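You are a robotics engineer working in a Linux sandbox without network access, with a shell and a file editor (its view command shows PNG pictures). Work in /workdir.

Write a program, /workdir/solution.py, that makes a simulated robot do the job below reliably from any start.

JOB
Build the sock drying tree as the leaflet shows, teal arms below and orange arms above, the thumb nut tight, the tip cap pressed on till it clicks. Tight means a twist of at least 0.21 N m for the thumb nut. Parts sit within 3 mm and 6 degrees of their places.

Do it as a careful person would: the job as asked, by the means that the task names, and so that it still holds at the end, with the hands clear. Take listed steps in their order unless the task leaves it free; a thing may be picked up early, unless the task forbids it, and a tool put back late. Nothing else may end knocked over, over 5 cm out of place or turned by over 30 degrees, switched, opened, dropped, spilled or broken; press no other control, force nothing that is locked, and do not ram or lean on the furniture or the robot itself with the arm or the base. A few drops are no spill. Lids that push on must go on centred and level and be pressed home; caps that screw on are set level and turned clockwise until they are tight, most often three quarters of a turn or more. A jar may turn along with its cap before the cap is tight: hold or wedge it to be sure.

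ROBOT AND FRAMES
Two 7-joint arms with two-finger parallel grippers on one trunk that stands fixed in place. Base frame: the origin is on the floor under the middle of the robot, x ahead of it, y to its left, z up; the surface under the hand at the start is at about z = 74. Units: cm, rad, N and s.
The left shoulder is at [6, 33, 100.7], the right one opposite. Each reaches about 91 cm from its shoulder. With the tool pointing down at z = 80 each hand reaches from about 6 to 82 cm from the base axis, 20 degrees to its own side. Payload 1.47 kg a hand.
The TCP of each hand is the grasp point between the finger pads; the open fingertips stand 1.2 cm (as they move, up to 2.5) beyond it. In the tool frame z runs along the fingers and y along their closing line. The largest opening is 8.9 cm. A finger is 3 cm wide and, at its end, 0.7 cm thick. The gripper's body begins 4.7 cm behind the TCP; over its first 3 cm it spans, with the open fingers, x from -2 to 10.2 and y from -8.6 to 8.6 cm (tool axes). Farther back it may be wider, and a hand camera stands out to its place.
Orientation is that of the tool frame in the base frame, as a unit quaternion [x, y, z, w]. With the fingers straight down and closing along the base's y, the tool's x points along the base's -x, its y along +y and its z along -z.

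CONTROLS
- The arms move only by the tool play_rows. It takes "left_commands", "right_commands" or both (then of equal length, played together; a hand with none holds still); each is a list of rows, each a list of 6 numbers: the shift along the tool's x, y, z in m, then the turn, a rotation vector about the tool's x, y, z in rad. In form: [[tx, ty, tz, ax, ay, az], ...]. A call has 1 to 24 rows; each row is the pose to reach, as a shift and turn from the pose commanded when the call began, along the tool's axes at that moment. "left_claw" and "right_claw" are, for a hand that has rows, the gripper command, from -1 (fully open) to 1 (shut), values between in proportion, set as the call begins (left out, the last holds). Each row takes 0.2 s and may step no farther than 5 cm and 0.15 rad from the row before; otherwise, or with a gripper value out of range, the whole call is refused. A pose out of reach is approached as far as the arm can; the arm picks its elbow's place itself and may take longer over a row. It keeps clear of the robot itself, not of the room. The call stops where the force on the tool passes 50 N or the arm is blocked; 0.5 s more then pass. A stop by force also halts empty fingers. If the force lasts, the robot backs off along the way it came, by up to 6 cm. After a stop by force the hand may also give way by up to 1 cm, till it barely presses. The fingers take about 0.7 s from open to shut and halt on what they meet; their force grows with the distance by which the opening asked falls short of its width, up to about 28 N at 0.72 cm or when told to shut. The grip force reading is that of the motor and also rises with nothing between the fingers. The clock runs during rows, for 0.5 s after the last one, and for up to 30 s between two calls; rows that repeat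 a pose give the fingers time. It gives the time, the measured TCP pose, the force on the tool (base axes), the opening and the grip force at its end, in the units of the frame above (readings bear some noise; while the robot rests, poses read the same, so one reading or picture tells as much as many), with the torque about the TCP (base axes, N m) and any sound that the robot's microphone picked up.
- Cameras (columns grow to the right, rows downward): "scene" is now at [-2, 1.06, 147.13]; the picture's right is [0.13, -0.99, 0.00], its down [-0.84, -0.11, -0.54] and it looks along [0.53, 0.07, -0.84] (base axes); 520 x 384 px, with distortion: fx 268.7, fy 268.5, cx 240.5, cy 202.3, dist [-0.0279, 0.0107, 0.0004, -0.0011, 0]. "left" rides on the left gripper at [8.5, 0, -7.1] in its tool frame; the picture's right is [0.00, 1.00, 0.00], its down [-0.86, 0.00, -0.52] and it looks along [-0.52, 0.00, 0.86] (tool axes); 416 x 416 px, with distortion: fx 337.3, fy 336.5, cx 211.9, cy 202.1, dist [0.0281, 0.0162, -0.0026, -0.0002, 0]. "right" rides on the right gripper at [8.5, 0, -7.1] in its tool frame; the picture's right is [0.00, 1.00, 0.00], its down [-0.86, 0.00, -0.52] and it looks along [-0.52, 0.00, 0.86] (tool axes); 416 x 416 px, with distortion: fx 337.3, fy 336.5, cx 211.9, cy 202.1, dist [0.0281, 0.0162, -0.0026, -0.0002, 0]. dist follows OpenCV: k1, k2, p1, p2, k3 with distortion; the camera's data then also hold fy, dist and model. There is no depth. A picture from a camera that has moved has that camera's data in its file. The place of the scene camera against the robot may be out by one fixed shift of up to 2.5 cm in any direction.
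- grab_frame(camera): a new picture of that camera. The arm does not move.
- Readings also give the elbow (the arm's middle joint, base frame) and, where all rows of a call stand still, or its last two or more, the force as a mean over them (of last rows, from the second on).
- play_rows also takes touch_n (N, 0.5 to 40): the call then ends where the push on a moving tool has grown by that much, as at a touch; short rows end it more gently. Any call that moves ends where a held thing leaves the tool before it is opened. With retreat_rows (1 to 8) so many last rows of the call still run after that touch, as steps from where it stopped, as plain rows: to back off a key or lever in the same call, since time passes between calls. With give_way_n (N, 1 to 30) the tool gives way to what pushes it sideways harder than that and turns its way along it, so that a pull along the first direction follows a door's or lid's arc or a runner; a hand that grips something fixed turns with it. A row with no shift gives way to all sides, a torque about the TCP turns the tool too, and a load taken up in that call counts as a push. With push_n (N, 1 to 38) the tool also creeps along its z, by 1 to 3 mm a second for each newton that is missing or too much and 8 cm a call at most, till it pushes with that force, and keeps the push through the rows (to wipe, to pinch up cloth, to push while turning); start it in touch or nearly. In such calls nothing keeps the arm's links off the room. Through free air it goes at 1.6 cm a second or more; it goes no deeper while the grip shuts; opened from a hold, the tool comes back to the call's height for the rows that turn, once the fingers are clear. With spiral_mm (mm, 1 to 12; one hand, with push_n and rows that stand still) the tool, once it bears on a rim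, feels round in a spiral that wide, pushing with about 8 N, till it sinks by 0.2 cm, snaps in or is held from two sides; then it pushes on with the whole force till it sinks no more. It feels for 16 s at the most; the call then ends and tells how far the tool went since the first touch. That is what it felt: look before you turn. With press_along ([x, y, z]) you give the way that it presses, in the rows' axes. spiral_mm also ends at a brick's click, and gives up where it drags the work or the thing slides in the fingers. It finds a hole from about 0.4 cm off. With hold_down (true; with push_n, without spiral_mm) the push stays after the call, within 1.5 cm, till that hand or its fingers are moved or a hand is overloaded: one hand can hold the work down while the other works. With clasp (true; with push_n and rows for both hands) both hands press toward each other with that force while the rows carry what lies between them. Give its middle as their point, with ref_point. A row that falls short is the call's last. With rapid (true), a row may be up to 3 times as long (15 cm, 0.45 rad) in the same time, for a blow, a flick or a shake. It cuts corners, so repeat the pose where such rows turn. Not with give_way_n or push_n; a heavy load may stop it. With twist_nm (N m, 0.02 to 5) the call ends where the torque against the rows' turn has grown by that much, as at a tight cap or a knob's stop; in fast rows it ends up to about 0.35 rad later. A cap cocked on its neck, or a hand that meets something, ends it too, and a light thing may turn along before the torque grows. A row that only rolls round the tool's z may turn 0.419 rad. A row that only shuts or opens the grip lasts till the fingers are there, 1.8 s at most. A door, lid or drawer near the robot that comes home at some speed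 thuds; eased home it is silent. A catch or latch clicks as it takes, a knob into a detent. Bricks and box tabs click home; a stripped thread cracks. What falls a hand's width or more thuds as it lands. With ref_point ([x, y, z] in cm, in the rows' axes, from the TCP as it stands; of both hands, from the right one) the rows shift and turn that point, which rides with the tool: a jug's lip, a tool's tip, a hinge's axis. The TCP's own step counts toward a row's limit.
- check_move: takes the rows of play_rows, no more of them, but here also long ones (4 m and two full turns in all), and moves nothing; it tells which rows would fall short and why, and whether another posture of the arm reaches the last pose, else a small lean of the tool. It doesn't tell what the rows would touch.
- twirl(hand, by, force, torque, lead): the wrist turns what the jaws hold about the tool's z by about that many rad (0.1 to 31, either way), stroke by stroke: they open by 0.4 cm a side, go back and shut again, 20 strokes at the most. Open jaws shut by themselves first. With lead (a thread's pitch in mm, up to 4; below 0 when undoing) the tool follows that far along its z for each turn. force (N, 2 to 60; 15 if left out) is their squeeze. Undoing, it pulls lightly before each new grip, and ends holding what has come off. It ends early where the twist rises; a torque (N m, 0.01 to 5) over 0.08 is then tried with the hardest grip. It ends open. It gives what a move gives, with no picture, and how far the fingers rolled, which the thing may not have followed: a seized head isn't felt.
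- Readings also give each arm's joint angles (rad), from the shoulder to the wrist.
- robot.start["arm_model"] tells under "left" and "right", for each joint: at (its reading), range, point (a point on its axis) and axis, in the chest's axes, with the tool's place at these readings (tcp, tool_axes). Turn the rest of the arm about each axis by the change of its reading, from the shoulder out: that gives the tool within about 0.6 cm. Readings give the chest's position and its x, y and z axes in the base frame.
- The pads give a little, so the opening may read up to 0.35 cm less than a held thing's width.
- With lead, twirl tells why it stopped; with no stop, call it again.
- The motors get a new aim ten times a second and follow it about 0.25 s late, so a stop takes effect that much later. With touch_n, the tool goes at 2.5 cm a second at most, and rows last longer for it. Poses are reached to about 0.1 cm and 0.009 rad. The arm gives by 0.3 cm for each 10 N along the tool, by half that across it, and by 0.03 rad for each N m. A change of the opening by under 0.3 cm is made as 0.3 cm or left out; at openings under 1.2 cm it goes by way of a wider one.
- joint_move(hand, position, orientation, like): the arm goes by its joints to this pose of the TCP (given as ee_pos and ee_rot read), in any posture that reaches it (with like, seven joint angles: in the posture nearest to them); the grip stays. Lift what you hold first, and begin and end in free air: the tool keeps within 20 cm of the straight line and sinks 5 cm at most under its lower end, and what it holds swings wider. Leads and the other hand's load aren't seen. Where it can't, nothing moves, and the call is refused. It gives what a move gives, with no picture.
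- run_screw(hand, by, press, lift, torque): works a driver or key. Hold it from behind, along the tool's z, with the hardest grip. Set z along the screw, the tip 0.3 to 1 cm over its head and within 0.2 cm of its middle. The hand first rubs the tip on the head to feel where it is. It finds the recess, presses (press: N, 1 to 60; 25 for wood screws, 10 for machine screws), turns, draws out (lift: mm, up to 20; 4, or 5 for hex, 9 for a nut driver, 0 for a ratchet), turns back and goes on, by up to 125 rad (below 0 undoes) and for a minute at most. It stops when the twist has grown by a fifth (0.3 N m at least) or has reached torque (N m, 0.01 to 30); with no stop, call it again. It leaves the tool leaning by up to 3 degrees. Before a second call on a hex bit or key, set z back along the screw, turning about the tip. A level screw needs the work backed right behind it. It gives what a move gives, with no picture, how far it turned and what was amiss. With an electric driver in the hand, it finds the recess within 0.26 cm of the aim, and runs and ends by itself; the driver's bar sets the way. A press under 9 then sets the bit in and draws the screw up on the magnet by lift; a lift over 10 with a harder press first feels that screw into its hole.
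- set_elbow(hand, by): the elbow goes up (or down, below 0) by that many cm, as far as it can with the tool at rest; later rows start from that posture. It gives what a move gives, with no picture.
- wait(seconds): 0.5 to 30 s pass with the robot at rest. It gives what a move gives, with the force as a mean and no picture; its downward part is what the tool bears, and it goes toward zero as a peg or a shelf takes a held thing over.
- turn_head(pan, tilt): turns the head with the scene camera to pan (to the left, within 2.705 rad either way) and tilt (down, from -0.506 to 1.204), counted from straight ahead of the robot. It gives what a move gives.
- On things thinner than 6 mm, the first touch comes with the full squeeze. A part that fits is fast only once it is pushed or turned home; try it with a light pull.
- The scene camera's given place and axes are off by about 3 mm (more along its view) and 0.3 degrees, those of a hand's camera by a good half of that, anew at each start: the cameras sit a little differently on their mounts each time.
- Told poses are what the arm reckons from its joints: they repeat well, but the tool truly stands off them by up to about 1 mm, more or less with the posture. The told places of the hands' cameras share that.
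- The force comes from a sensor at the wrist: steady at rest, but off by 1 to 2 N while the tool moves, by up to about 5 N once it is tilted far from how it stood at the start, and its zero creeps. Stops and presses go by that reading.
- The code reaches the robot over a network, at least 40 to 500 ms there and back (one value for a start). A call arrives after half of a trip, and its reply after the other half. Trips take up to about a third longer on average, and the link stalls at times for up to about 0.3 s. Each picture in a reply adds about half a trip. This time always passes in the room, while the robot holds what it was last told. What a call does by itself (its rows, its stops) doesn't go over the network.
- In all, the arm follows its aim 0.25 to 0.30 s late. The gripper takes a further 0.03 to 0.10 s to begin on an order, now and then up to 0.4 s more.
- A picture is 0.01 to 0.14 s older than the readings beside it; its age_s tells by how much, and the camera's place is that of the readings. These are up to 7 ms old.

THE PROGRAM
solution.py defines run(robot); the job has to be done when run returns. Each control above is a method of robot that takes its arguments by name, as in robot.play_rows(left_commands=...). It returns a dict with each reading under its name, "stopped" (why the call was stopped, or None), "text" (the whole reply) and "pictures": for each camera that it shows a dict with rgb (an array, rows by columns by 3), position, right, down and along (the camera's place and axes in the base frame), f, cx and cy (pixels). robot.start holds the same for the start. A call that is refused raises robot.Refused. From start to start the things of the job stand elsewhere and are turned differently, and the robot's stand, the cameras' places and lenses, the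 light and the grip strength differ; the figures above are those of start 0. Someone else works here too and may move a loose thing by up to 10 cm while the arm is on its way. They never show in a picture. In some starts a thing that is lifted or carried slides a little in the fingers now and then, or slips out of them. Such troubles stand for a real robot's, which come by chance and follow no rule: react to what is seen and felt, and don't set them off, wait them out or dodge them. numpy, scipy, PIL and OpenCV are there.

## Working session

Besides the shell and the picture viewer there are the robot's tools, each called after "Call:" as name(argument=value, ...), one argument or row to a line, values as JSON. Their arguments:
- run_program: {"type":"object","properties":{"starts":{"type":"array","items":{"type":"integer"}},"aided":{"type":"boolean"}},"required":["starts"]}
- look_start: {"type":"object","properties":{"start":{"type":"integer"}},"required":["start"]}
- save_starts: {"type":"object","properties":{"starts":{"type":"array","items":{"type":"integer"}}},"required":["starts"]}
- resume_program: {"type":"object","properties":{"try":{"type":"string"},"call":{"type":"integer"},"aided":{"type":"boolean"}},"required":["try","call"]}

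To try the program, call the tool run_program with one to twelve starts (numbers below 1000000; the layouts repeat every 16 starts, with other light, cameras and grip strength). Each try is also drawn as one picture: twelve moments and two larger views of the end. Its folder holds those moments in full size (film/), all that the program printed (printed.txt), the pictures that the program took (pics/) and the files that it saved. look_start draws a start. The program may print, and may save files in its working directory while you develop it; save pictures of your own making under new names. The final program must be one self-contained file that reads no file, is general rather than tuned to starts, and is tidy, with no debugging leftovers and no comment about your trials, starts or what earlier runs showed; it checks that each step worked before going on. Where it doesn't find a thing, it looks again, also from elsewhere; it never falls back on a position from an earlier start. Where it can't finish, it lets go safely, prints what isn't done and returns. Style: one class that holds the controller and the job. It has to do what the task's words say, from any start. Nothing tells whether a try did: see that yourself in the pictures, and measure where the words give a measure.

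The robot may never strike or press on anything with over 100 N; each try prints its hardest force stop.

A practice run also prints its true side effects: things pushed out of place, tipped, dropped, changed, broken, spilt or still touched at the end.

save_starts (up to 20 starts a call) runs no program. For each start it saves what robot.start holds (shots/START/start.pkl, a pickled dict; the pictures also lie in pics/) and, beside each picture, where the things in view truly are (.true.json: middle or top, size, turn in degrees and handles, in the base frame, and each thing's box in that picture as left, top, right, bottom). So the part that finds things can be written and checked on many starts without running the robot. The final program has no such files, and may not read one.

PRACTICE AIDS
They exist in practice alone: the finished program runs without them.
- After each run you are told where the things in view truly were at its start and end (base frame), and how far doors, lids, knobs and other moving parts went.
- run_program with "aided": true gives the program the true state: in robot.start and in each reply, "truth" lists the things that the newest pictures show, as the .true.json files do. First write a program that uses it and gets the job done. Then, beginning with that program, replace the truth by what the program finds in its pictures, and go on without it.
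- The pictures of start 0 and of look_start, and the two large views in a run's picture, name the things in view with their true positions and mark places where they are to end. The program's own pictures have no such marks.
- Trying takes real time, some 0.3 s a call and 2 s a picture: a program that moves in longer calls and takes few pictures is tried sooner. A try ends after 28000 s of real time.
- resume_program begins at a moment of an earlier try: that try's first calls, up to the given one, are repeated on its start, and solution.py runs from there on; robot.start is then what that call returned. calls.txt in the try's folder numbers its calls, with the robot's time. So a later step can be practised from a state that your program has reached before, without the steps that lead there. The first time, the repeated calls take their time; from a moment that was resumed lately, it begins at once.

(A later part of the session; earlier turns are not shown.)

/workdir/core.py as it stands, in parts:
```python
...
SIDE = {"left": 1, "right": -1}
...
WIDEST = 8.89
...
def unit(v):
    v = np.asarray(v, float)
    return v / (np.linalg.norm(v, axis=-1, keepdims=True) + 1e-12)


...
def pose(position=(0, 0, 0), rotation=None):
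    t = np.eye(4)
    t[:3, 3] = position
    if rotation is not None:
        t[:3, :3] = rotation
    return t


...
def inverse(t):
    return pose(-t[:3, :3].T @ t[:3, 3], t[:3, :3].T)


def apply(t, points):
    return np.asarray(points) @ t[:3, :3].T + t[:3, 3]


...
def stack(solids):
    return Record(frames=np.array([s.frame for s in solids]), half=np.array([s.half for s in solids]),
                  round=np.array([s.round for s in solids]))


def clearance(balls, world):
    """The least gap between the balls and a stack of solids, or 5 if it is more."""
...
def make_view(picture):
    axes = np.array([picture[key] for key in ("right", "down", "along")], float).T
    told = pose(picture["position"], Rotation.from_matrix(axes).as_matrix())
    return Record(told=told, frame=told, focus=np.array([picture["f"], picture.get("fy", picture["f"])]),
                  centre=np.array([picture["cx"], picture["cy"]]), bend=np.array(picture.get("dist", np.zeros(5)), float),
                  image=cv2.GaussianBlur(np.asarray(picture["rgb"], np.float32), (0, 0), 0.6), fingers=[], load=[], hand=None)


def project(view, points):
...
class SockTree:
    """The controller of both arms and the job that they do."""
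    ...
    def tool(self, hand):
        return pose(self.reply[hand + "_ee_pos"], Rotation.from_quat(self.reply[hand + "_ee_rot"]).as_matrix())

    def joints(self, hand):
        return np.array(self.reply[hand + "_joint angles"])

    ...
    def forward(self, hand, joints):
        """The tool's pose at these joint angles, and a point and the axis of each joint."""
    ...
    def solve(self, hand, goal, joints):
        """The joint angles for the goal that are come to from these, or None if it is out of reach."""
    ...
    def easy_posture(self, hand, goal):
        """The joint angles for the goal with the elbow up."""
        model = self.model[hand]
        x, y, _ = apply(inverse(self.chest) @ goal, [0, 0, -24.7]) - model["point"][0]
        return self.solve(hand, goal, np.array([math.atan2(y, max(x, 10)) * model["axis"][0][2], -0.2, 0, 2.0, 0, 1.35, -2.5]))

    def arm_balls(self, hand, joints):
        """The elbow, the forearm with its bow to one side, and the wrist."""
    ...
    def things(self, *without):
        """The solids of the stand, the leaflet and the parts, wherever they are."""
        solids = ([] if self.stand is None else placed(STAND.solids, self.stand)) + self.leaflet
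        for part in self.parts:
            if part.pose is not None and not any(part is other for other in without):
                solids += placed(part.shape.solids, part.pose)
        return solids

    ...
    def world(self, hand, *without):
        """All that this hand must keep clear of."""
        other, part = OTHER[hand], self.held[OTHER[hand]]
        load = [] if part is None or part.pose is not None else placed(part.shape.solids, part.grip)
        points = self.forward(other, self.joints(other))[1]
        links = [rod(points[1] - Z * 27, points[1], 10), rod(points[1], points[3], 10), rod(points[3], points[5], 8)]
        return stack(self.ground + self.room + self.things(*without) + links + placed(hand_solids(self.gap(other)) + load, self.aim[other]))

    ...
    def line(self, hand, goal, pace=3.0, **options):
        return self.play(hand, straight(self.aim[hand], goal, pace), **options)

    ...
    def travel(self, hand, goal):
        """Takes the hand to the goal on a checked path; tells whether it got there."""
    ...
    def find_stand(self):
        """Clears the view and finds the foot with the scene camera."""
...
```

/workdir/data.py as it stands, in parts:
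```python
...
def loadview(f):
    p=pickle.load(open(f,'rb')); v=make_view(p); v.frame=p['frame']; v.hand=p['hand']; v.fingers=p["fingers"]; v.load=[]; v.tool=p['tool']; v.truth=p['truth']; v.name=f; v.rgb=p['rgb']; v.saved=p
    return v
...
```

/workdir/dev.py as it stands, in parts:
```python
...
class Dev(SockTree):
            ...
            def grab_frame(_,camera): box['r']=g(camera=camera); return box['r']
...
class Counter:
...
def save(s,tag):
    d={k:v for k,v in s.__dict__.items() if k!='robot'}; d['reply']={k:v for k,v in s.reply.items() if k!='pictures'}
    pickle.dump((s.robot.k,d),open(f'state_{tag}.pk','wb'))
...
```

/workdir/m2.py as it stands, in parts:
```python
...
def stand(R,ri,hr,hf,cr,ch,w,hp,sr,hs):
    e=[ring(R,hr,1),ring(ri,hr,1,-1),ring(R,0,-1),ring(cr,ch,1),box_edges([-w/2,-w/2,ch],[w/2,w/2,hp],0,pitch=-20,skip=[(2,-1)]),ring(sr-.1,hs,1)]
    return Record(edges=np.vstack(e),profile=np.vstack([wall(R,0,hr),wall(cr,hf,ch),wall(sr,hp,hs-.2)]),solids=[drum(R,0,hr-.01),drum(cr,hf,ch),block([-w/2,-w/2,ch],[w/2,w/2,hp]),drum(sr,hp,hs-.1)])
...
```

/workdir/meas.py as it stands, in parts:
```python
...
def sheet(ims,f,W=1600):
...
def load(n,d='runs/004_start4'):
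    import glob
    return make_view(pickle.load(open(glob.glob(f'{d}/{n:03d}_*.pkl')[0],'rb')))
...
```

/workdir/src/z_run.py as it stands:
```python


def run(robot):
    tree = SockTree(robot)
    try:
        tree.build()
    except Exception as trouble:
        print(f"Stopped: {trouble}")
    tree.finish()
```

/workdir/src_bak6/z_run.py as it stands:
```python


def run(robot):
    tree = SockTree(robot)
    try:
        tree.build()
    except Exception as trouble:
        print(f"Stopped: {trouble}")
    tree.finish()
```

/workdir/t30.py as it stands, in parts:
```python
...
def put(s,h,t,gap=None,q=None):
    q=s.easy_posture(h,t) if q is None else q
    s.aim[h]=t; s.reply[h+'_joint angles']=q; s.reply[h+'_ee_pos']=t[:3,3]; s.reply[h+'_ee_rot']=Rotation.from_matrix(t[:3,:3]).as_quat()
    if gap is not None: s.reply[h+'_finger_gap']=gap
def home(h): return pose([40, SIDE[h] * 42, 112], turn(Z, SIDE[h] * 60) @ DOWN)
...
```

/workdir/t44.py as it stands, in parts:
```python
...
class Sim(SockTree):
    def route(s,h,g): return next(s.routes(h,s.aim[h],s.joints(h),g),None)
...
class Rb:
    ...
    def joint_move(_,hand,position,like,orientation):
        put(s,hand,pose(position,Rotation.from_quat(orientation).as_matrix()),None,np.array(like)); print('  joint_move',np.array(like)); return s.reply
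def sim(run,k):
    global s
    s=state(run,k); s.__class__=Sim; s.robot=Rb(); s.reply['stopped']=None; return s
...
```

View /workdir/v/a.png

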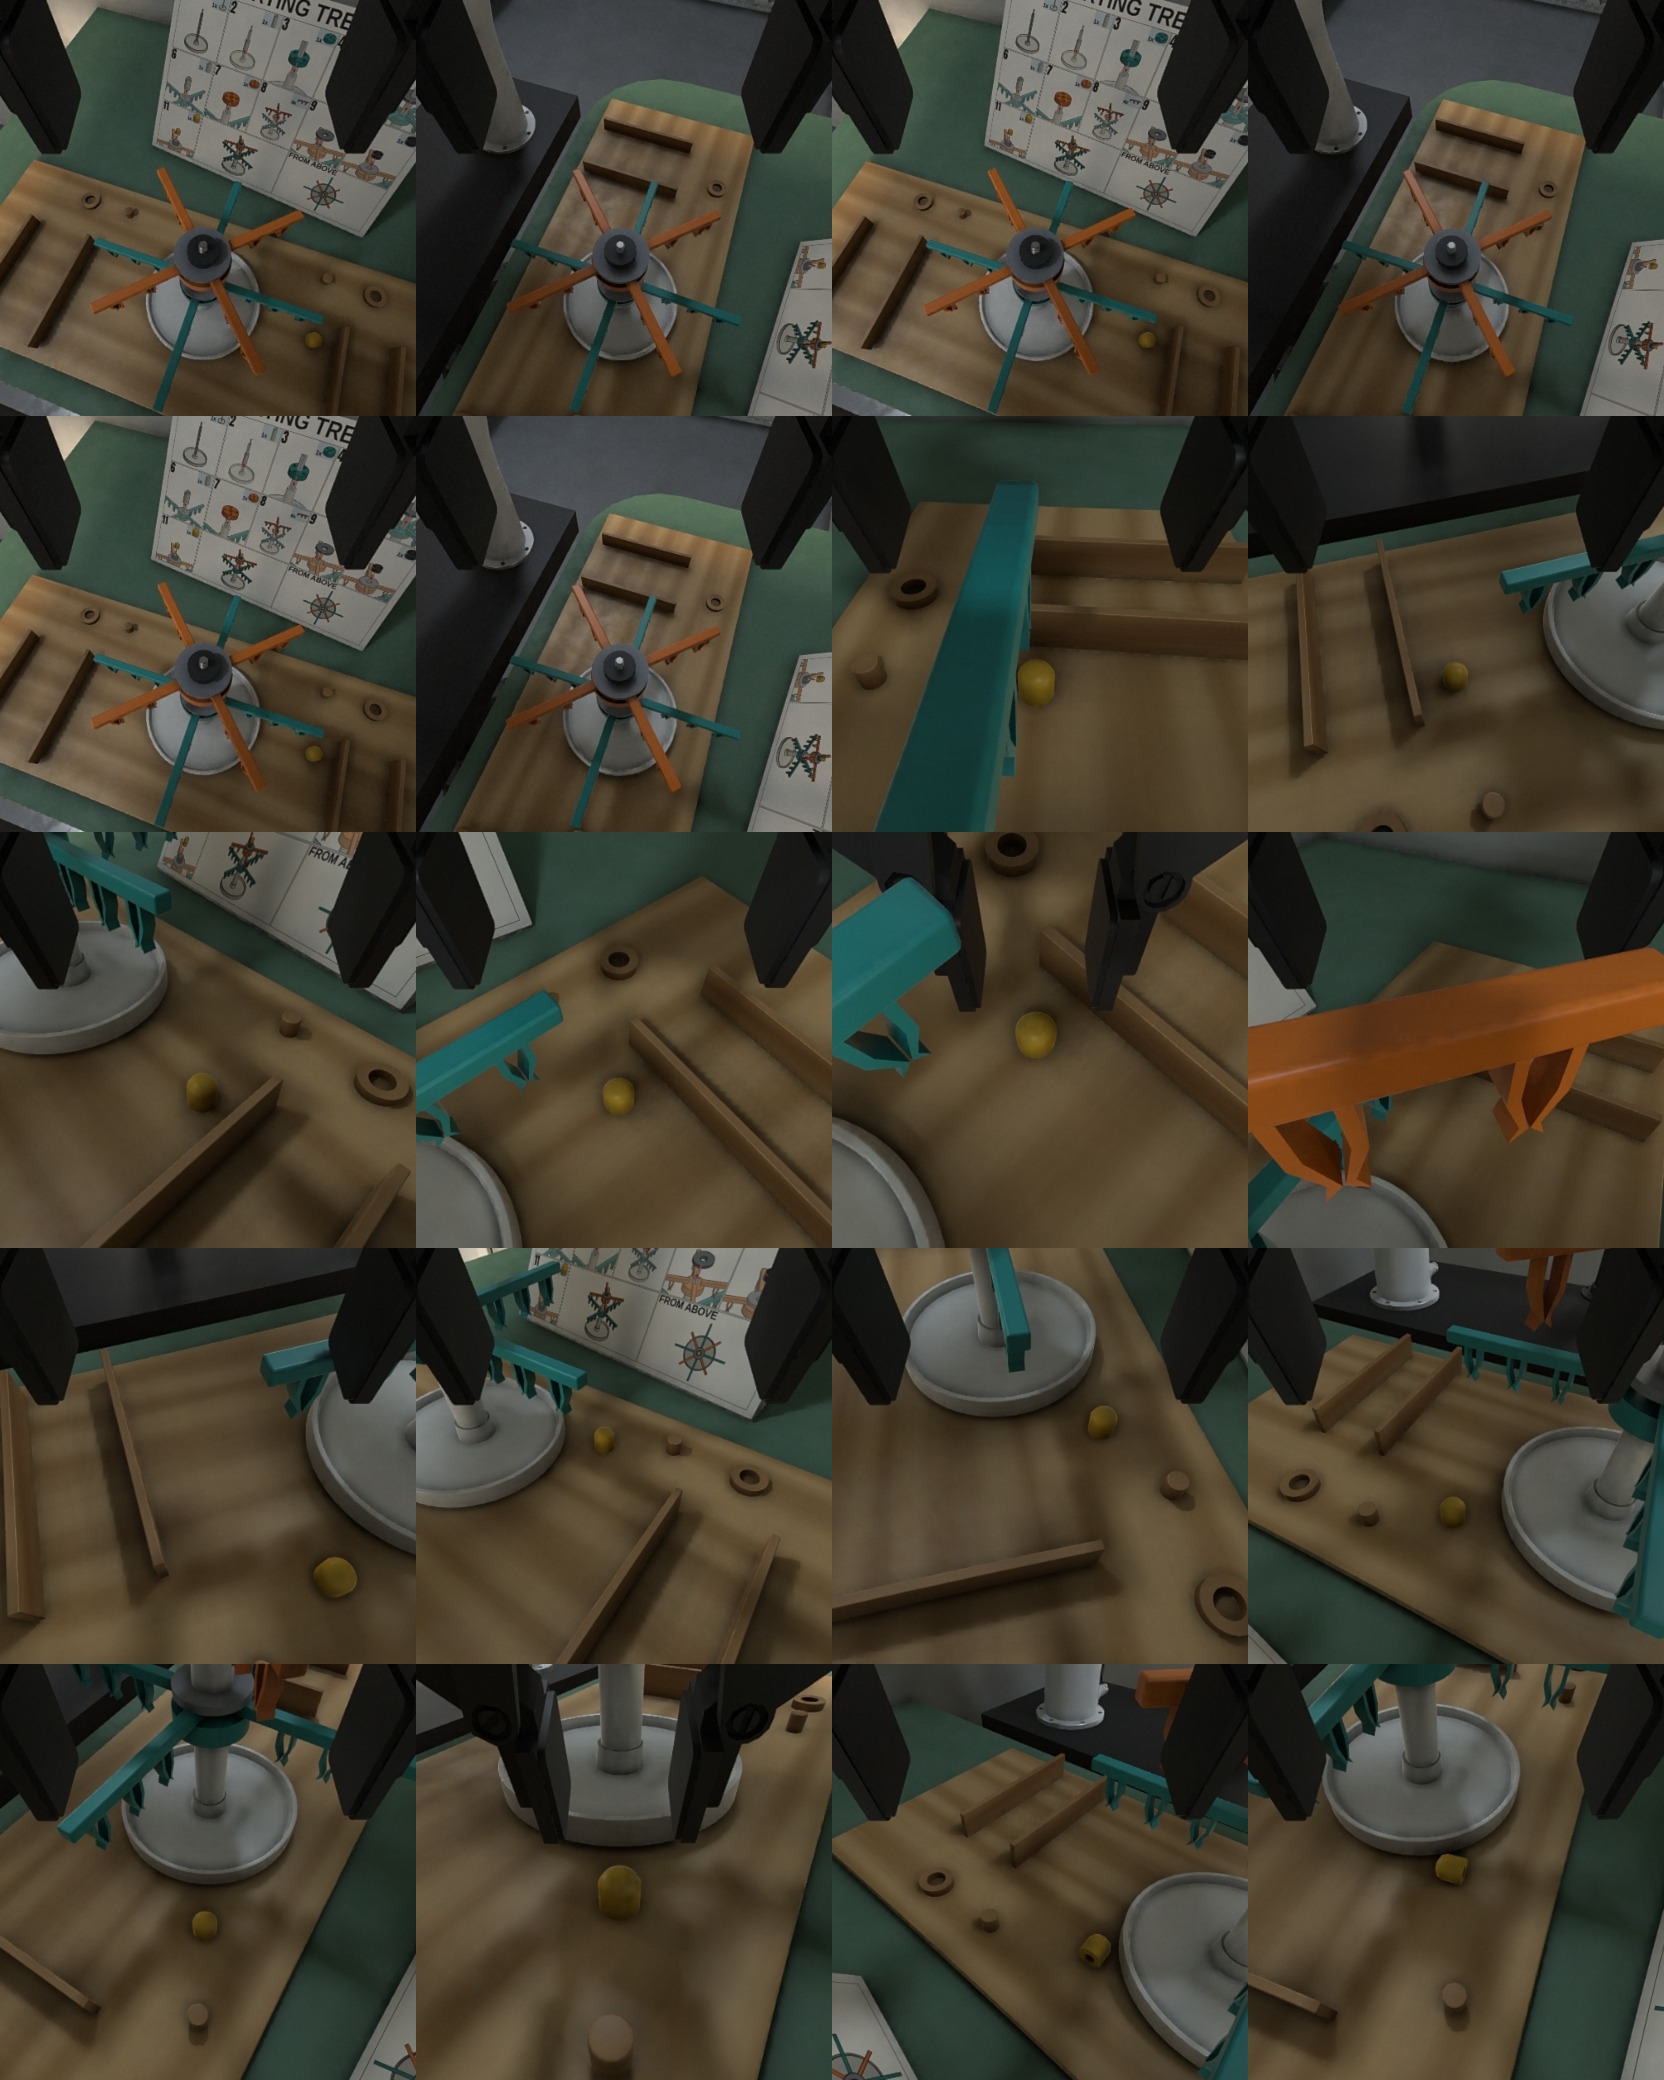

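```bash
cd /workdir && cp -r src src_bak7 && cat > t49.py <<'E'
from t44 import *
import t44
s=sim('036_start67',5); h='right'
print(s.joints(h),s.tool(h)[:3,3],s.reply['right_elbow'],s.stand[:3,3]); print(np.array(s.model[h]['range']).T); print(np.array(s.model[h]['point']),np.array(s.model[h]['axis']))
path=s.route(h,home(h)); q=s.joints(h); W=s.world(h)
for t in path:
    q=s.solve(h,t,q); print(t[:3,3],q,s.forward(h,q)[1][3],round(clearance(s.arm_balls(h,q),W),1))
E
python3 t49.py
```

```text
[-0.05  0.45  1.1   1.83 -0.38  1.16 -1.97] [37.92  8.28 92.96] [21.21, -29.1, 126.01] [44.65  8.23 75.26]
[[-3.05 -2.02 -3.05 -0.05 -3.05 -1.66 -3.05]
 [ 3.05  2.06  3.05  3.16  3.05  3.11  3.05]]
[[  6.   -33.     0.  ]
 [  6.   -33.     0.  ]
 [  6.21 -32.91  29.3 ]
 [ 10.57 -29.99  29.26]
 [ 39.45 -10.69  24.08]
 [ 39.45 -10.69  24.08]
 [ 45.76  -6.47  14.38]] [[ 0.    0.    1.  ]
 [-0.41  0.91  0.  ]
 [ 0.01  0.    1.  ]
 [-0.56  0.83  0.  ]
 [ 0.77  0.52 -0.36]
 [-0.56  0.83 -0.  ]
 [ 0.   -0.   -1.  ]]
[36.33  6.87 95.19] [-0.21  0.33  1.22  1.91 -0.27  1.14 -2.05] [ 18.06 -30.49 127.82] 5.0
[34.85  5.47 95.89] [-0.37  0.21  1.33  2.   -0.15  1.11 -2.14] [ 14.64 -30.83 129.13] 5.0
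[33.71  3.93 95.08] [-0.55  0.06  1.47  2.08  0.01  1.07 -2.25] [ 10.58 -29.68 129.95] 5.0
[33.12  2.03 92.93] [-0.55 -0.12  1.41  2.16  0.19  1.04 -2.38] [  6.52 -27.22 129.92] 5.0
[33.09  2.   92.92] [-0.55 -0.12  1.41  2.16  0.19  1.04 -2.38] [  6.52 -27.22 129.92] 5.0
[35.43 -0.33 93.7 ] [-0.56 -0.15  1.34  2.15  0.2   1.08 -2.4 ] [  5.96 -26.92 129.86] 5.0
[37.52 -2.83 94.58] [-0.58 -0.18  1.28  2.14  0.2   1.11 -2.41] [  5.57 -26.7  129.81] 5.0
[39.38 -5.45 95.57] [-0.6  -0.21  1.23  2.13  0.2   1.15 -2.42] [  5.19 -26.47 129.75] 5.0
[41.   -8.17 96.67] [-0.62 -0.24  1.17  2.12  0.2   1.18 -2.43] [  4.83 -26.24 129.69] 5.0
[ 42.36 -10.97  97.85] [-0.64 -0.26  1.11  2.11  0.21  1.21 -2.44] [  4.48 -26.01 129.62] 5.0
[ 43.47 -13.83  99.1 ] [-0.66 -0.29  1.05  2.1   0.21  1.25 -2.45] [  4.15 -25.78 129.54] 5.0
[ 44.31 -16.74 100.4 ] [-0.68 -0.31  1.    2.09  0.21  1.28 -2.46] [  3.84 -25.56 129.46] 5.0
[ 44.87 -19.67 101.75] [-0.7  -0.34  0.94  2.08  0.21  1.31 -2.48] [  3.55 -25.35 129.38] 5.0
[ 45.17 -22.62 103.12] [-0.73 -0.36  0.88  2.07  0.21  1.35 -2.49] [  3.28 -25.14 129.3 ] 5.0
[ 45.2  -25.55 104.5 ] [-0.75 -0.38  0.82  2.06  0.21  1.38 -2.5 ] [  3.04 -24.94 129.23] 5.0
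[ 44.96 -28.46 105.87] [-0.78 -0.4   0.77  2.05  0.21  1.41 -2.51] [  2.82 -24.76 129.15] 5.0
[ 44.45 -31.32 107.22] [-0.8  -0.42  0.71  2.04  0.21  1.45 -2.52] [  2.63 -24.59 129.08] 5.0
[ 43.7  -34.12 108.52] [-0.83 -0.44  0.65  2.03  0.21  1.48 -2.53] [  2.47 -24.43 129.01] 5.0
[ 42.69 -36.84 109.76] [-0.86 -0.45  0.59  2.02  0.21  1.51 -2.55] [  2.34 -24.31 128.96] 5.0
[ 41.45 -39.47 110.92] [-0.88 -0.47  0.53  2.01  0.21  1.54 -2.56] [  2.23 -24.2  128.91] 5.0
[ 39.99 -42.   112.  ] [-0.91 -0.48  0.47  2.    0.21  1.58 -2.57] [  2.16 -24.13 128.88] 5.0
[ 40. -42. 112.] [-0.91 -0.48  0.47  2.    0.21  1.58 -2.57] [  2.16 -24.13 128.88] 5.0
```

```bash
cd /workdir && sed -n '316,329p;624,631p' runs/036_start87/calls.txt | tr '\n' ';'; ls runs/036_start87/film; cat > t50.py <<'E'
from t44 import *
for k,t0,t1 in ((5,640,720),(14,1310,1370)):
  s=sim('036_start87',k); h='right'; print(s.stand[:3,3],[ (x.frame[:3,3],x.half) for x in s.leaflet])
  for f in sorted(glob.glob('runs/036_start87/*_right.pkl')):
    p=pickle.load(open(f,'rb'))
    if t0<p['t']<t1:
        q=s.easy_posture(h,p['tool']); print(f[-14:],p['t'],p['tool'][:3,3],'z',p['tool'][:3,2],'x',p['tool'][:3,0],q)
        if q is not None: print('    elbow',s.forward(h,q)[1][3],'wrist',s.forward(h,q)[1][5],clearance(s.arm_balls(h,q),stack(s.things())))
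E
python3 t50.py
```

```text
316 673.3 s play_rows;317 673.6 s grab_frame;318 676.9 s play_rows;319 678.8 s play_rows;320 680.4 s play_rows;321 681.7 s play_rows;322 682.2 s check_move;323 687.4 s play_rows;324 692.7 s play_rows;325 694.2 s play_rows;326 695.8 s joint_move;327 696.2 s check_move;328 701.5 s play_rows;329 704.2 s play_rows;624 1340.4 s check_move;625 1342.5 s play_rows;626 1342.8 s grab_frame;627 1346.2 s play_rows;628 1347.8 s play_rows;629 1349.7 s play_rows;630 1350.2 s check_move;631 1355.4 s play_rows;00_0s.png
01_47s.png
02_87s.png
03_181s.png
04_255s.png
05_421s.png
06_588s.png
07_858s.png
08_1006s.png
09_1243s.png
10_1460s.png
11_1765s.png
[44.78  8.11 75.18] [(array([74.8 , 10.63, 87.3 ]), array([ 0.25, 20.9 , 14.9 ])), (array([74.09, 10.59, 74.18]), array([ 6.9, 21.5,  0.2]))]
/066_right.pkl 673.3 [40.39 27.85 92.83] z [-0.27  0.75 -0.61] x [ 0.96  0.19 -0.19] [0.78 0.58 0.14 1.6  1.11 0.77 0.01]
    elbow [ 20.09 -18.16 122.33] wrist [ 39.63   7.95 109.29] 2.2258218144432904
/067_right.pkl 704.2 [38.66  8.09 92.3 ] z [ 0.26  0.01 -0.97] x [-0.97  0.   -0.26] [ 0.95  0.13  0.02  2.07 -0.29  0.81 -1.98]
    elbow [ 11.15 -25.68 129.1 ] wrist [ 29.4    0.98 115.33] 5.0
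[44.87  8.23 75.18] [(array([74.8 , 10.63, 87.3 ]), array([ 0.25, 20.9 , 14.9 ])), (array([74.09, 10.59, 74.18]), array([ 6.9, 21.5,  0.2]))]
/121_right.pkl 1330.9 [28.13 33.98 88.88] z [-0.01  0.02 -1.  ] x [-0.77  0.64  0.02] [ 1.24  1.    0.    0.75  0.02  1.37 -1.2 ]
    elbow [ 14.83  -6.96 112.11] wrist [ 26.01  26.31 113.45] 5.0
/122_right.pkl 1342.5 [27.63 31.83 82.14] z [-0.06  0.35 -0.93] x [-0.91  0.35  0.2 ] [ 1.16  0.69  0.07  1.6   0.28  0.55 -1.75]
    elbow [ 14.81 -12.08 119.97] wrist [ 24.94  17.04 103.16] 5.0
/123_right.pkl 1355.4 [ 44.33   7.7  104.92] z [ 0.5   0.49 -0.71] x [0.51 0.5  0.7 ] [ 0.76 -0.16  0.05  2.34 -0.09  0.18  0.12]
    elbow [  6.3  -32.38 130.46] wrist [ 28.77  -8.92 117.1 ] 5.0
```

```bash
cd /workdir && cat e20.py; cat > e22.py <<'E'
def run(robot):
    print(robot.start['text'])
    r=robot.wait(seconds=1); print(r['text'])
    r=robot.turn_head(pan=0.3,tilt=1.0)
    robot.grab_frame(camera='scene')
E
python3 mk.py e22.py
```

```text
def run(robot):
    st=robot.start; print([k for k in st.keys()][:40], list(st.get('pictures',{})))
    s=Dev.__new__(Dev); s.__dict__.update(robot=Counter(robot),reply=st,clicks=0,held={h:None for h in SIDE},white={})
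    s.model=st.get('arm_model'); s.chest=pose(st["chest position"], np.array(st["chest axes"]).T); s.aim={h:s.tool(h) for h in SIDE}
    def rep(tag):
        s.rep('left',tag); print('  joints',s.joints('left'),'elbow',s.reply['left_elbow'])
        if s.model: print('  pts',s.forward('left',s.joints('left'))[1][[3,5,6]].ravel())
        r=robot.grab_frame(camera='scene'); print('  ',[(t['name'],t['centre']) for t in r['truth'] if 'spacer' in t['name']]); cv2.imwrite(f'x{tag}.png',r['pictures']['scene']['rgb'][...,::-1])
    rep('0')
    for k in range(1,7):
        s.line('left',s.aim['left']@pose(-Z*1.0),0.5); rep(str(k))
```

Call:
resume_program(
  try="036_start87",
  call=326,
  aided=true,
)

```text
start 87: the program ran to its end; ended at 700 s after 3 calls; force stops 0; side effects: tree arm low0 is still touched; tree foot is still touched; picture: runs/037_start87/film.png
truly, at the start (base frame, cm): long spacer middle [60.6, 29.0, 77.7], turned -81.0 degrees; teal hub middle [50.5, 49.5, 75.5], turned 93.0 degrees; teal clip arm middle [62.1, 44.0, 75.1], turned 48.0 degrees; teal clip arm middle [36.8, 33.3, 77.5], turned 90.0 degrees; teal clip arm middle [41.3, 33.3, 77.5], turned 90.0 degrees; teal clip arm middle [45.8, 33.3, 77.5], turned 90.0 degrees; lock disc middle [54.3, 32.7, 76.3], turned -90.0 degrees; short spacer middle [58.2, 5.3, 77.7], turned -159.0 degrees; orange hub middle [61.1, -32.6, 74.8], turned -77.0 degrees; orange clip arm middle [36.7, -17.3, 77.5], turned 70.0 degrees; orange clip arm middle [44.4, -28.8, 76.9], turned 74.0 degrees; orange clip arm middle [60.9, -13.4, 75.7], turned -101.0 degrees; orange clip arm middle [57.4, -25.8, 76.9], turned 180.0 degrees; lock disc middle [54.3, -16.3, 76.3], turned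 -90.0 degrees; thumb nut middle [28.0, 34.0, 75.5], turned 132.0 degrees; yellow tip cap middle [30.3, 8.9, 76.2], turned -51.0 degrees
truly, at the end (base frame, cm): long spacer middle [44.9, 8.2, 82.0], turned 16.0 degrees; teal hub middle [44.9, 8.2, 86.6], turned 180.0 degrees; teal clip arm middle [41.0, 33.0, 88.3], turned 1.0 degrees; teal clip arm middle [44.9, 0.2, 86.3], turned -90.0 degrees; teal clip arm middle [44.9, 16.2, 86.2], turned 90.0 degrees; teal clip arm middle [52.9, 8.2, 85.7], turned 0.0 degrees; lock disc middle [54.3, 32.7, 76.3], turned -90.0 degrees; short spacer middle [36.8, -6.8, 77.7], turned -23.0 degrees; orange hub middle [61.1, -32.6, 74.8], turned -77.0 degrees; orange clip arm middle [36.7, -17.3, 77.5], turned 70.0 degrees; orange clip arm middle [44.4, -28.8, 76.9], turned 74.0 degrees; orange clip arm middle [60.9, -13.4, 75.7], turned -101.0 degrees; orange clip arm middle [57.4, -25.8, 76.9], turned 180.0 degrees; lock disc middle [54.3, -16.3, 76.3], turned -90.0 degrees; thumb nut middle [28.0, 34.0, 75.5], turned 132.0 degrees; yellow tip cap middle [32.7, 19.3, 76.2], turned -51.0 degrees
t: 695.8
left_ee_pos: [40.02, 41.96, 111.98]
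left_ee_rot: [-0.501, 0.866, 0.0, 0.0]
left_contact_force: [0.0, -0.1, -0.1]
left_wrist_torque: [0.02, 0.0, 0.0]
left_finger_gap: 4.67
left_finger_force: 0.1
left_joint angles: [-0.236, -0.407, -0.016, 2.0, -0.007, 1.55, -2.344]
left_elbow: [-0.58, 31.51, 129.7]
right_ee_pos: [38.96, 31.71, 89.41]
right_ee_rot: [0.886, 0.078, -0.159, -0.428]
right_contact_force: [2.0, 0.9, -2.6]
right_wrist_torque: [0.21, 0.34, 0.27]
right_finger_gap: 0.96
right_finger_force: 28.5
right_joint angles: [0.536, 0.819, 0.557, 1.457, 0.782, 0.665, 0.112]
right_elbow: [25.6, -18.08, 117.5]
the right forearm leant on something, up to 8 N
chest position: [-0.0, -0.01, 100.7]
chest axes: [[1.0, 0.0, 0.0002], [0.0, 1.0, 0.0], [-0.0002, 0.0, 1.0]]
head pan, tilt: [0.002, 1.002]
t: 697.6
left_ee_pos: [39.98, 41.99, 111.99]
left_ee_rot: [-0.501, 0.866, 0.0, 0.0]
left_contact_force: [-0.1, 0.0, 0.1]
left_mean force: [0.05, 0.0, 0.0]
left_wrist_torque: [0.02, -0.02, 0.0]
left_finger_gap: 4.67
left_finger_force: 0.1
left_joint angles: [-0.234, -0.408, -0.019, 2.0, -0.007, 1.55, -2.344]
left_elbow: [-0.69, 31.5, 129.71]
right_ee_pos: [38.96, 31.7, 89.4]
right_ee_rot: [0.887, 0.078, -0.159, -0.427]
right_contact_force: [1.9, 1.0, -2.5]
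right_mean force: [2.05, 0.98, -2.5]
right_wrist_torque: [0.18, 0.33, 0.26]
right_finger_gap: 0.96
right_finger_force: 27.3
right_joint angles: [0.536, 0.819, 0.557, 1.457, 0.782, 0.665, 0.112]
right_elbow: [25.6, -18.08, 117.5]
the right forearm leant on something, up to 7 N
chest position: [-0.0, -0.01, 100.7]
chest axes: [[1.0, 0.0, 0.0002], [0.0, 1.0, 0.0], [-0.0002, 0.0, 1.0]]
head pan, tilt: [0.002, 1.002]
```

```bash
cd /workdir && cat > t50.py <<'E'
from t44 import *
s=sim('036_start87',5); h='right'; q=np.array([0.536, 0.819, 0.557, 1.457, 0.782, 0.665, 0.112])
B=s.arm_balls(h,q); W=stack(s.things()); t,P,A=s.forward(h,q); print(P[3],P[5],A[4],A[5])
for b in B: print(b,round(clearance(b[None],W),2))
s=sim('036_start87',14)
for h in SIDE: put(s,h,home(h),WIDEST)
h='right'
for n in (121,122):
    v=loadview(f'runs/036_start87/{n}_right.pkl'); print(s.travel(h,v.tool),s.joints(h))
s.line(h,v.tool@pose(Z*5)); q=s.joints(h); print(q,s.aim[h][:3,3])
B=s.arm_balls(h,q); W=stack(s.things()); W2=s.world(h); t,P,A=s.forward(h,q); print(P[3],P[5],A[4],A[5])
for b in B: print(b,round(clearance(b[None],W),2),round(clearance(b[None],W2),2))
E
python3 t50.py
```

```text
[ 25.63 -18.13 117.46] [ 40.46  11.08 104.82] [ 0.3   0.79 -0.54] [-0.11  0.59  0.8 ]
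[ 25.63 -18.13 117.46  11.  ] 5.0
[ 39.93  14.02 108.83   4.8 ] 5.0
[ 37.67   9.8  114.12   3.5 ] 5.0
[ 30.25 -15.92 123.27   5.  ] 5.0
[ 31.95 -11.42 120.19   5.  ] 5.0
[ 33.66  -6.92 117.12   5.  ] 5.0
[ 35.36  -2.42 114.04   5.  ] 5.0
[ 37.06   2.08 110.97   5.  ] 5.0
[ 38.76   6.58 107.89   5.  ] 5.0
[ 40.46  11.08 104.82   5.  ] 2.28
[ 40.46  11.08 104.82   5.  ] 2.28
[ 41.64  11.52 104.66   5.  ] 1.75
[ 42.82  11.95 104.5    5.  ] 1.43
[ 44.    12.38 104.34   5.  ] 1.32
[ 45.18  12.82 104.17   5.  ] 1.45
[ 46.36  13.25 104.01   5.  ] 1.81
[ 47.54  13.68 103.85   5.  ] 2.36
[ 48.17  12.36 104.9    5.  ] 2.48
[ 47.62  13.52 103.98   5.  ] 2.35
[ 47.06  14.68 103.05   5.  ] 2.56
[ 46.51  15.84 102.13   5.  ] 3.07
[ 45.95  17.   101.21   5.  ] 3.84
[ 45.39  18.16 100.28   5.  ] 4.8
[44.84 19.32 99.36  5.  ] 5.0
True [ 0.92  1.17  0.99  0.72 -0.86  1.52 -0.94]
True [ 0.42  1.1   1.11  1.54 -1.03  0.81 -1.01]
[ 0.5   1.19  1.03  1.44 -1.07  0.76 -1.01] [27.32 33.6  77.48]
[ 28.55 -15.39 109.01] [29.99 17.84 97.76] [-0.15  0.89 -0.42] [-0.99 -0.16  0.01]
[ 28.55 -15.39 109.01  11.  ] 5.0 5.0
[25.06 17.04 97.79  4.8 ] 5.0 5.0
[ 24.09  10.6  100.71   3.5 ] 5.0 5.0
[ 35.04 -12.75 112.31   5.  ] 5.0 5.0
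[ 34.2   -7.66 109.89   5.  ] 5.0 5.0
[ 33.36  -2.56 107.46   5.  ] 5.0 5.0
[ 32.52   2.54 105.04   5.  ] 5.0 5.0
[ 31.67   7.64 102.61   5.  ] 5.0 5.0
[ 30.83  12.74 100.19   5.  ] 2.21 2.21
[29.99 17.84 97.76  5.  ] 1.77 1.77
[29.99 17.84 97.76  5.  ] 1.77 1.77
[29.81 19.01 98.22  5.  ] 2.53 2.53
[29.62 20.17 98.68  5.  ] 3.4 3.4
[29.44 21.34 99.14  5.  ] 4.37 4.37
[29.25 22.51 99.6   5.  ] 5.0 5.0
[ 29.06  23.67 100.06   5.  ] 5.0 5.0
[ 28.88  24.84 100.52   5.  ] 5.0 5.0
[ 28.99  24.2  102.2    5.  ] 5.0 5.0
[ 28.89  24.76 100.72   5.  ] 5.0 5.0
[28.79 25.32 99.24  5.  ] 5.0 5.0
[28.69 25.89 97.77  5.  ] 5.0 5.0
[28.59 26.45 96.29  5.  ] 5.0 5.0
[28.49 27.01 94.81  5.  ] 5.0 5.0
[28.39 27.57 93.33  5.  ] 5.0 5.0
```

View /workdir/runs/037_start87/film.png

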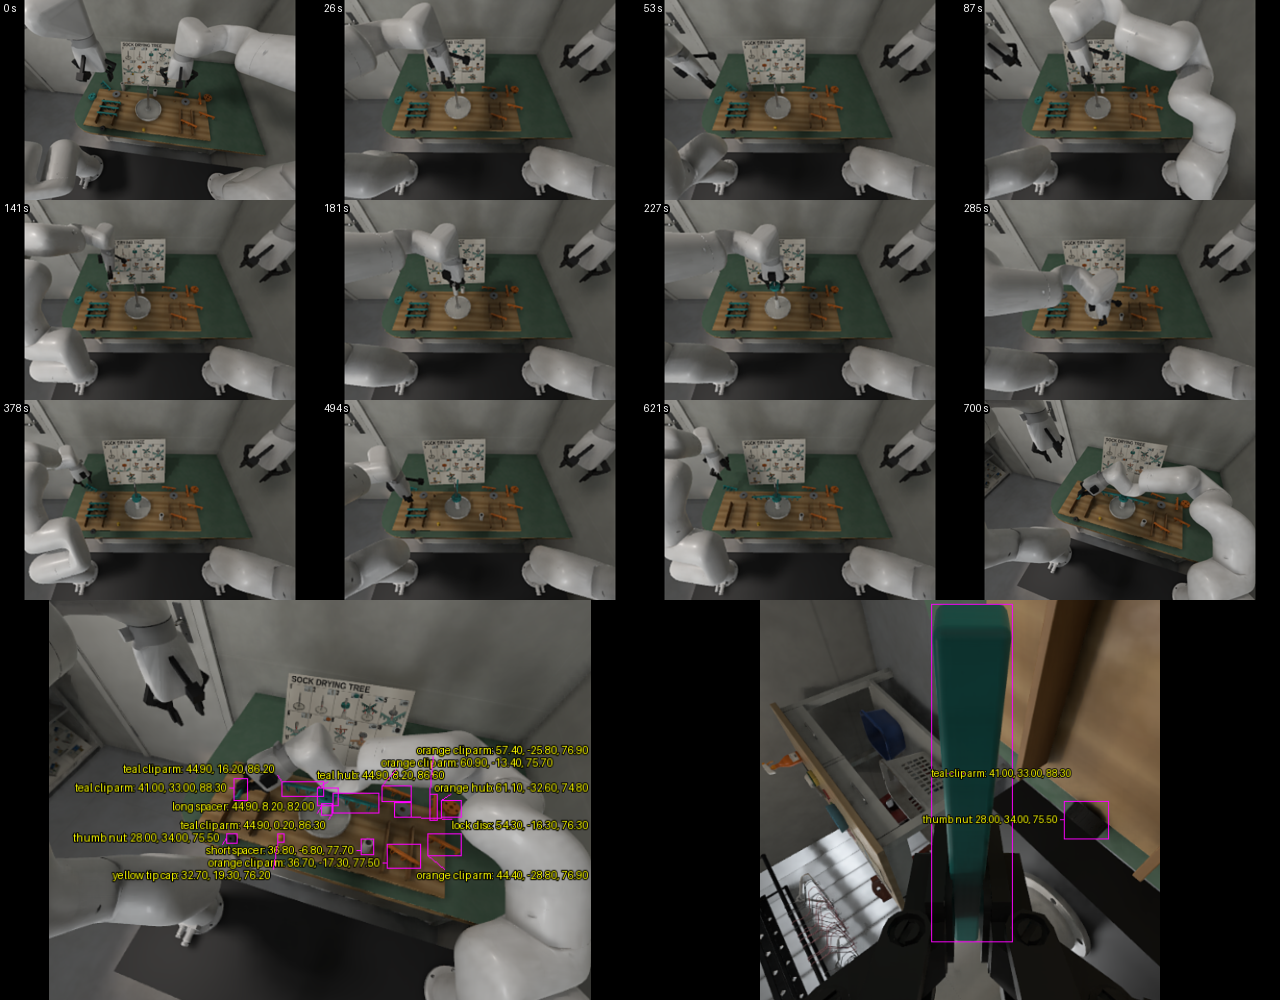

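```bash
cd /workdir && ls runs/037_start87/pics | tail -4; cat > t51.py <<'E'
from t44 import *
import json
def draw(im,v,B,sc):
    for b in B:
        d=apply(inverse(v.frame),b[:3])
        if d[2]<8: continue
        u=unit(b[:3]-v.frame[:3,3]); a=unit(np.cross(u,Z)); c=np.cross(u,a)
        P=project(v,np.array([b[:3]+b[3]*(a*math.cos(t)+c*math.sin(t)) for t in np.linspace(0,6.28,30)]))
        cv2.polylines(im,[((P+.5)*sc).astype(np.int32)],True,(0,0,255),1,cv2.LINE_AA)
s=sim('036_start87',5); ims=[]
f=sorted(glob.glob('runs/037_start87/pics/*scene.png'))[-1]; j=json.load(open(f[:-3]+'json')); im=cv2.imread(f); j['rgb']=im[...,::-1]; v=make_view(j)
im=cv2.resize(im,None,fx=2,fy=2); draw(im,v,s.arm_balls('right',np.array([0.536, 0.819, 0.557, 1.457, 0.782, 0.665, 0.112])),2); ims.append(im)
for n in (0,3,7):
    st=pickle.load(open(f'shots/{n}/start.pkl','rb')); s2=SockTree(Record(start=st)); v=make_view(st['pictures']['scene']); im=cv2.resize(np.ascontiguousarray(st['pictures']['scene']['rgb'][...,::-1]),None,fx=2,fy=2)
    for h in SIDE: draw(im,v,s2.arm_balls(h,s2.joints(h)),2)
    ims.append(im)
sheet(ims,W=2100)
E
python3 t51.py
```

```text
374_scene.json
374_scene.png
```

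View /workdir/v/a.png

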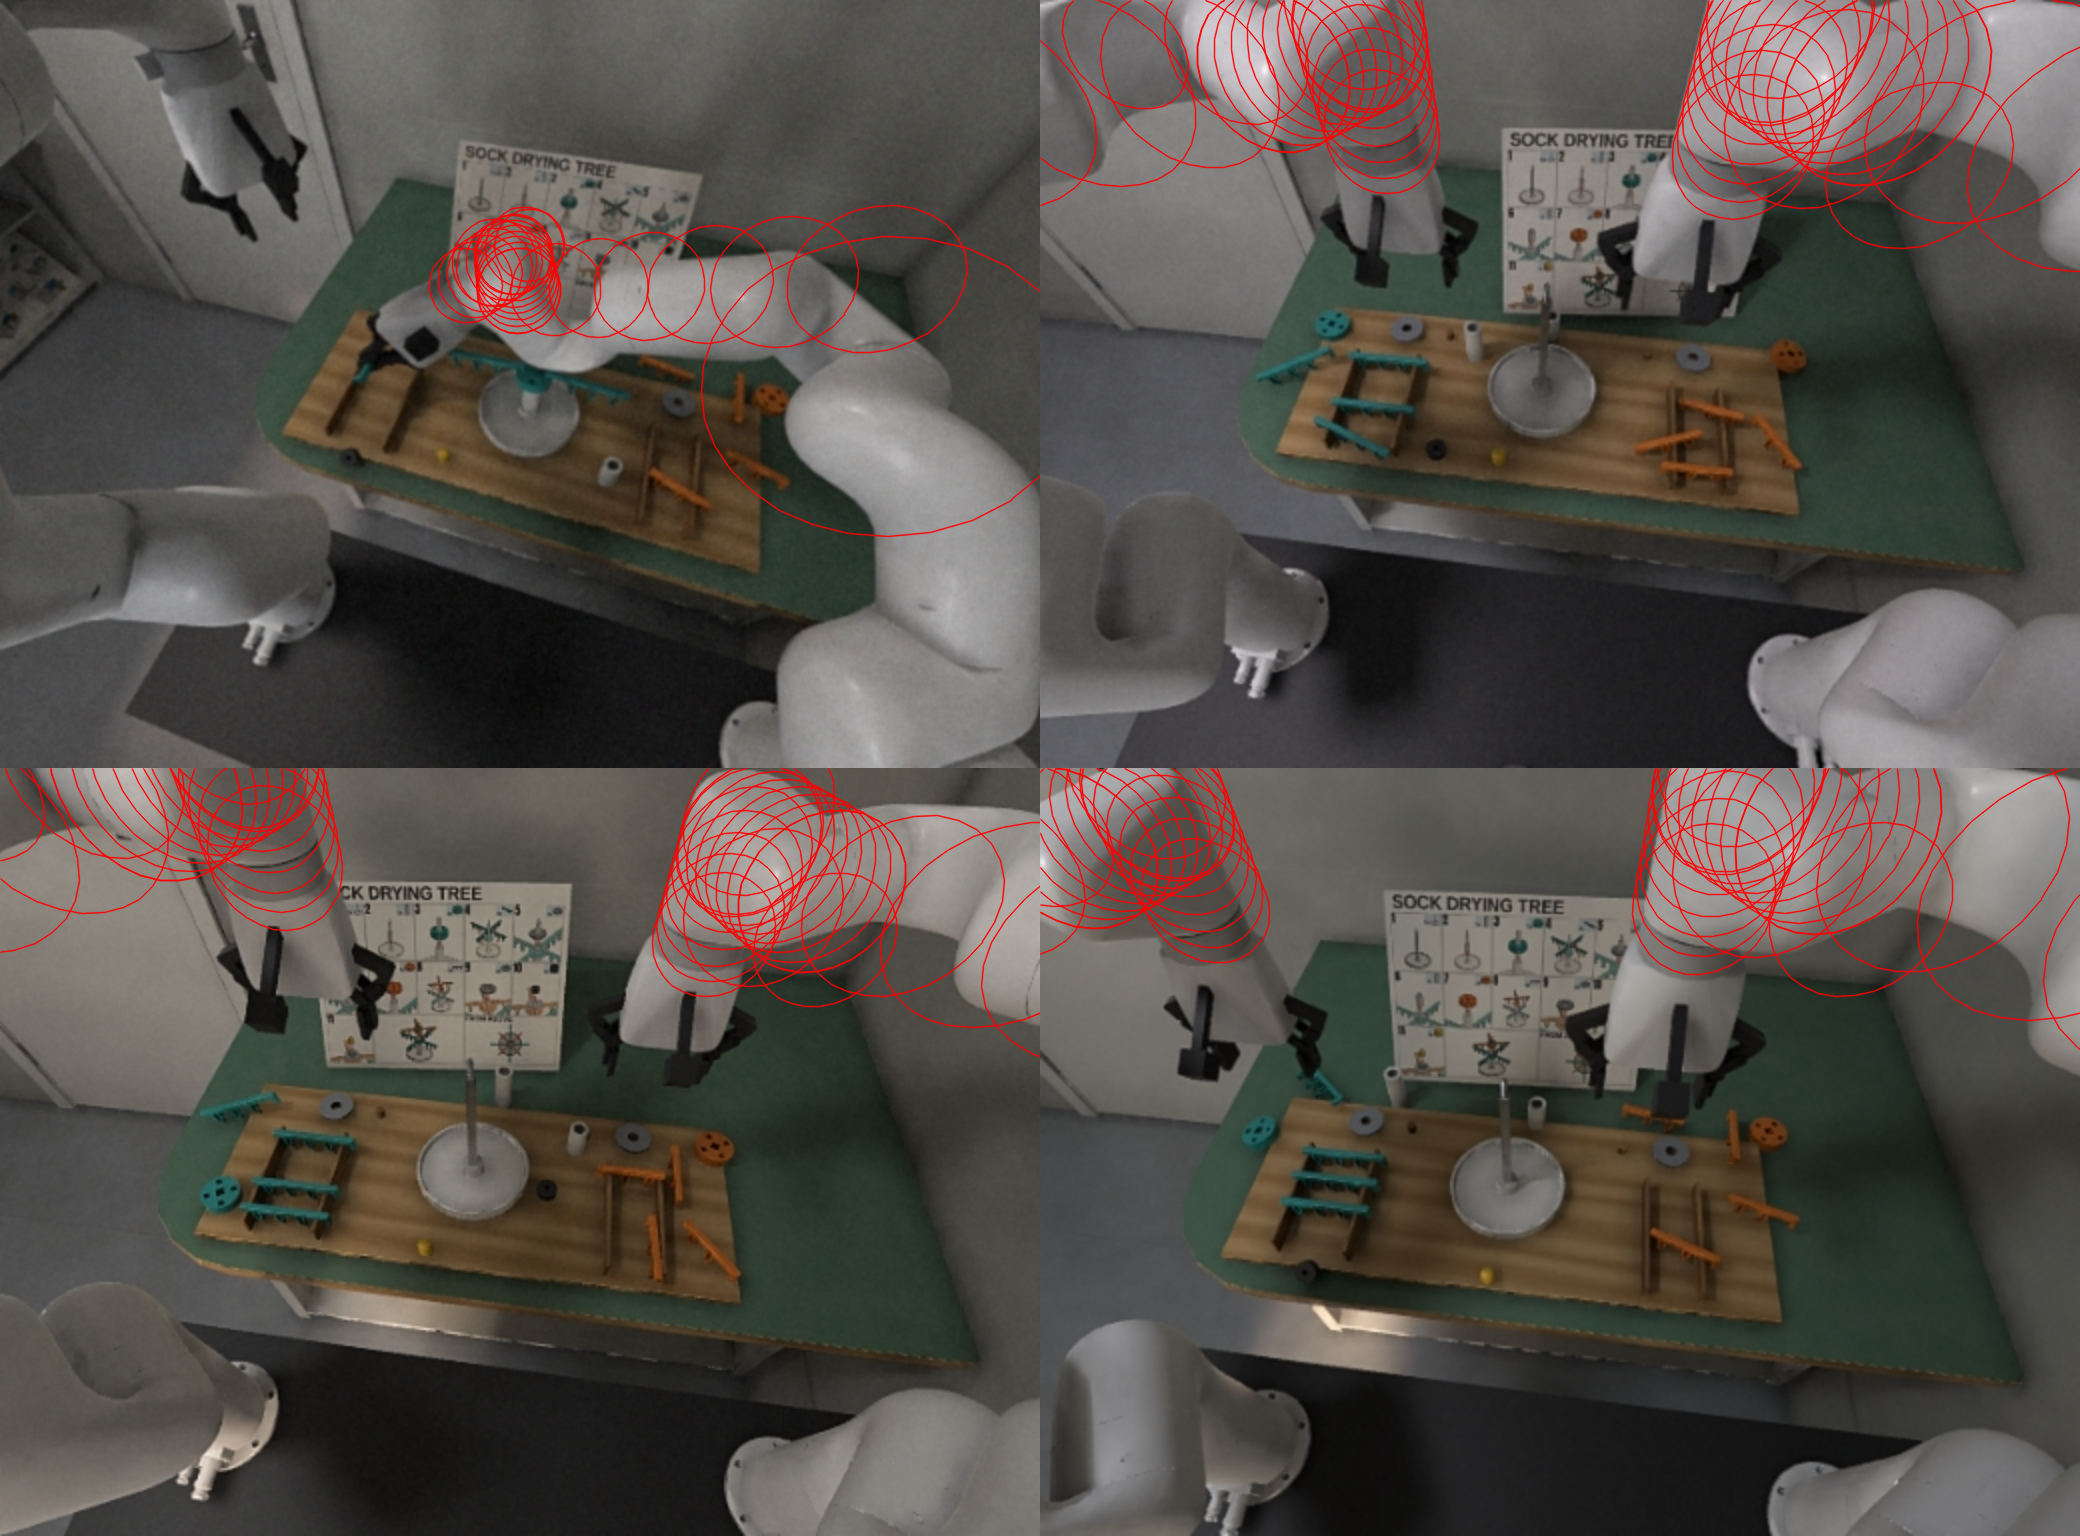

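```bash
cd /workdir && cat > e23.py <<'E'
def run(robot):
    s=Dev(Counter(robot)); s.find_stand(); h='right'; out=[]
    for q in ([0.6,0.2,0,1.9,0,1.2,-2],[0.6,0.2,0,1.9,0.8,0.9,-2],[0.6,0.2,0,1.9,1.6,0.8,-1],[0.6,0.2,0,1.9,-0.8,0.9,-1],[0.6,0.2,0,1.9,-1.6,0.8,-1],[0.6,0.2,0,1.9,0,0.0,0],[0.1,0.7,0.6,1.2,0.0,0.5,0],[0.7,0.7,-0.5,1.2,0.5,0.8,0]):
        q=np.array(q,float); t=s.forward(h,q)[0]; print(t[:3,3])
        if t[2,3]<104 : t=None
        if t is None:
            q[1]-=0.3; t=s.forward(h,q)[0]; print(' ->',t[:3,3])
        try: s.reply=robot.joint_move(hand=h,position=t[:3,3].tolist(),like=q.tolist(),orientation=Rotation.from_matrix(t[:3,:3]).as_quat().tolist())
        except robot.Refused as e: print(e); continue
        P=s.forward(h,s.joints(h))[1]; d=(P[5]*0.6+P[3]*0.4)-[-2,1,147]
        robot.turn_head(pan=math.atan2(d[1],d[0]),tilt=math.atan2(-d[2],math.hypot(*d[:2])))
        out.append((s.joints(h),robot.grab_frame(camera='scene')['pictures']['scene']))
    pickle.dump(out,open('arm.pk','wb')); save(s,'0')
E
python3 mk.py e23.py
```

```text
(no output)
```

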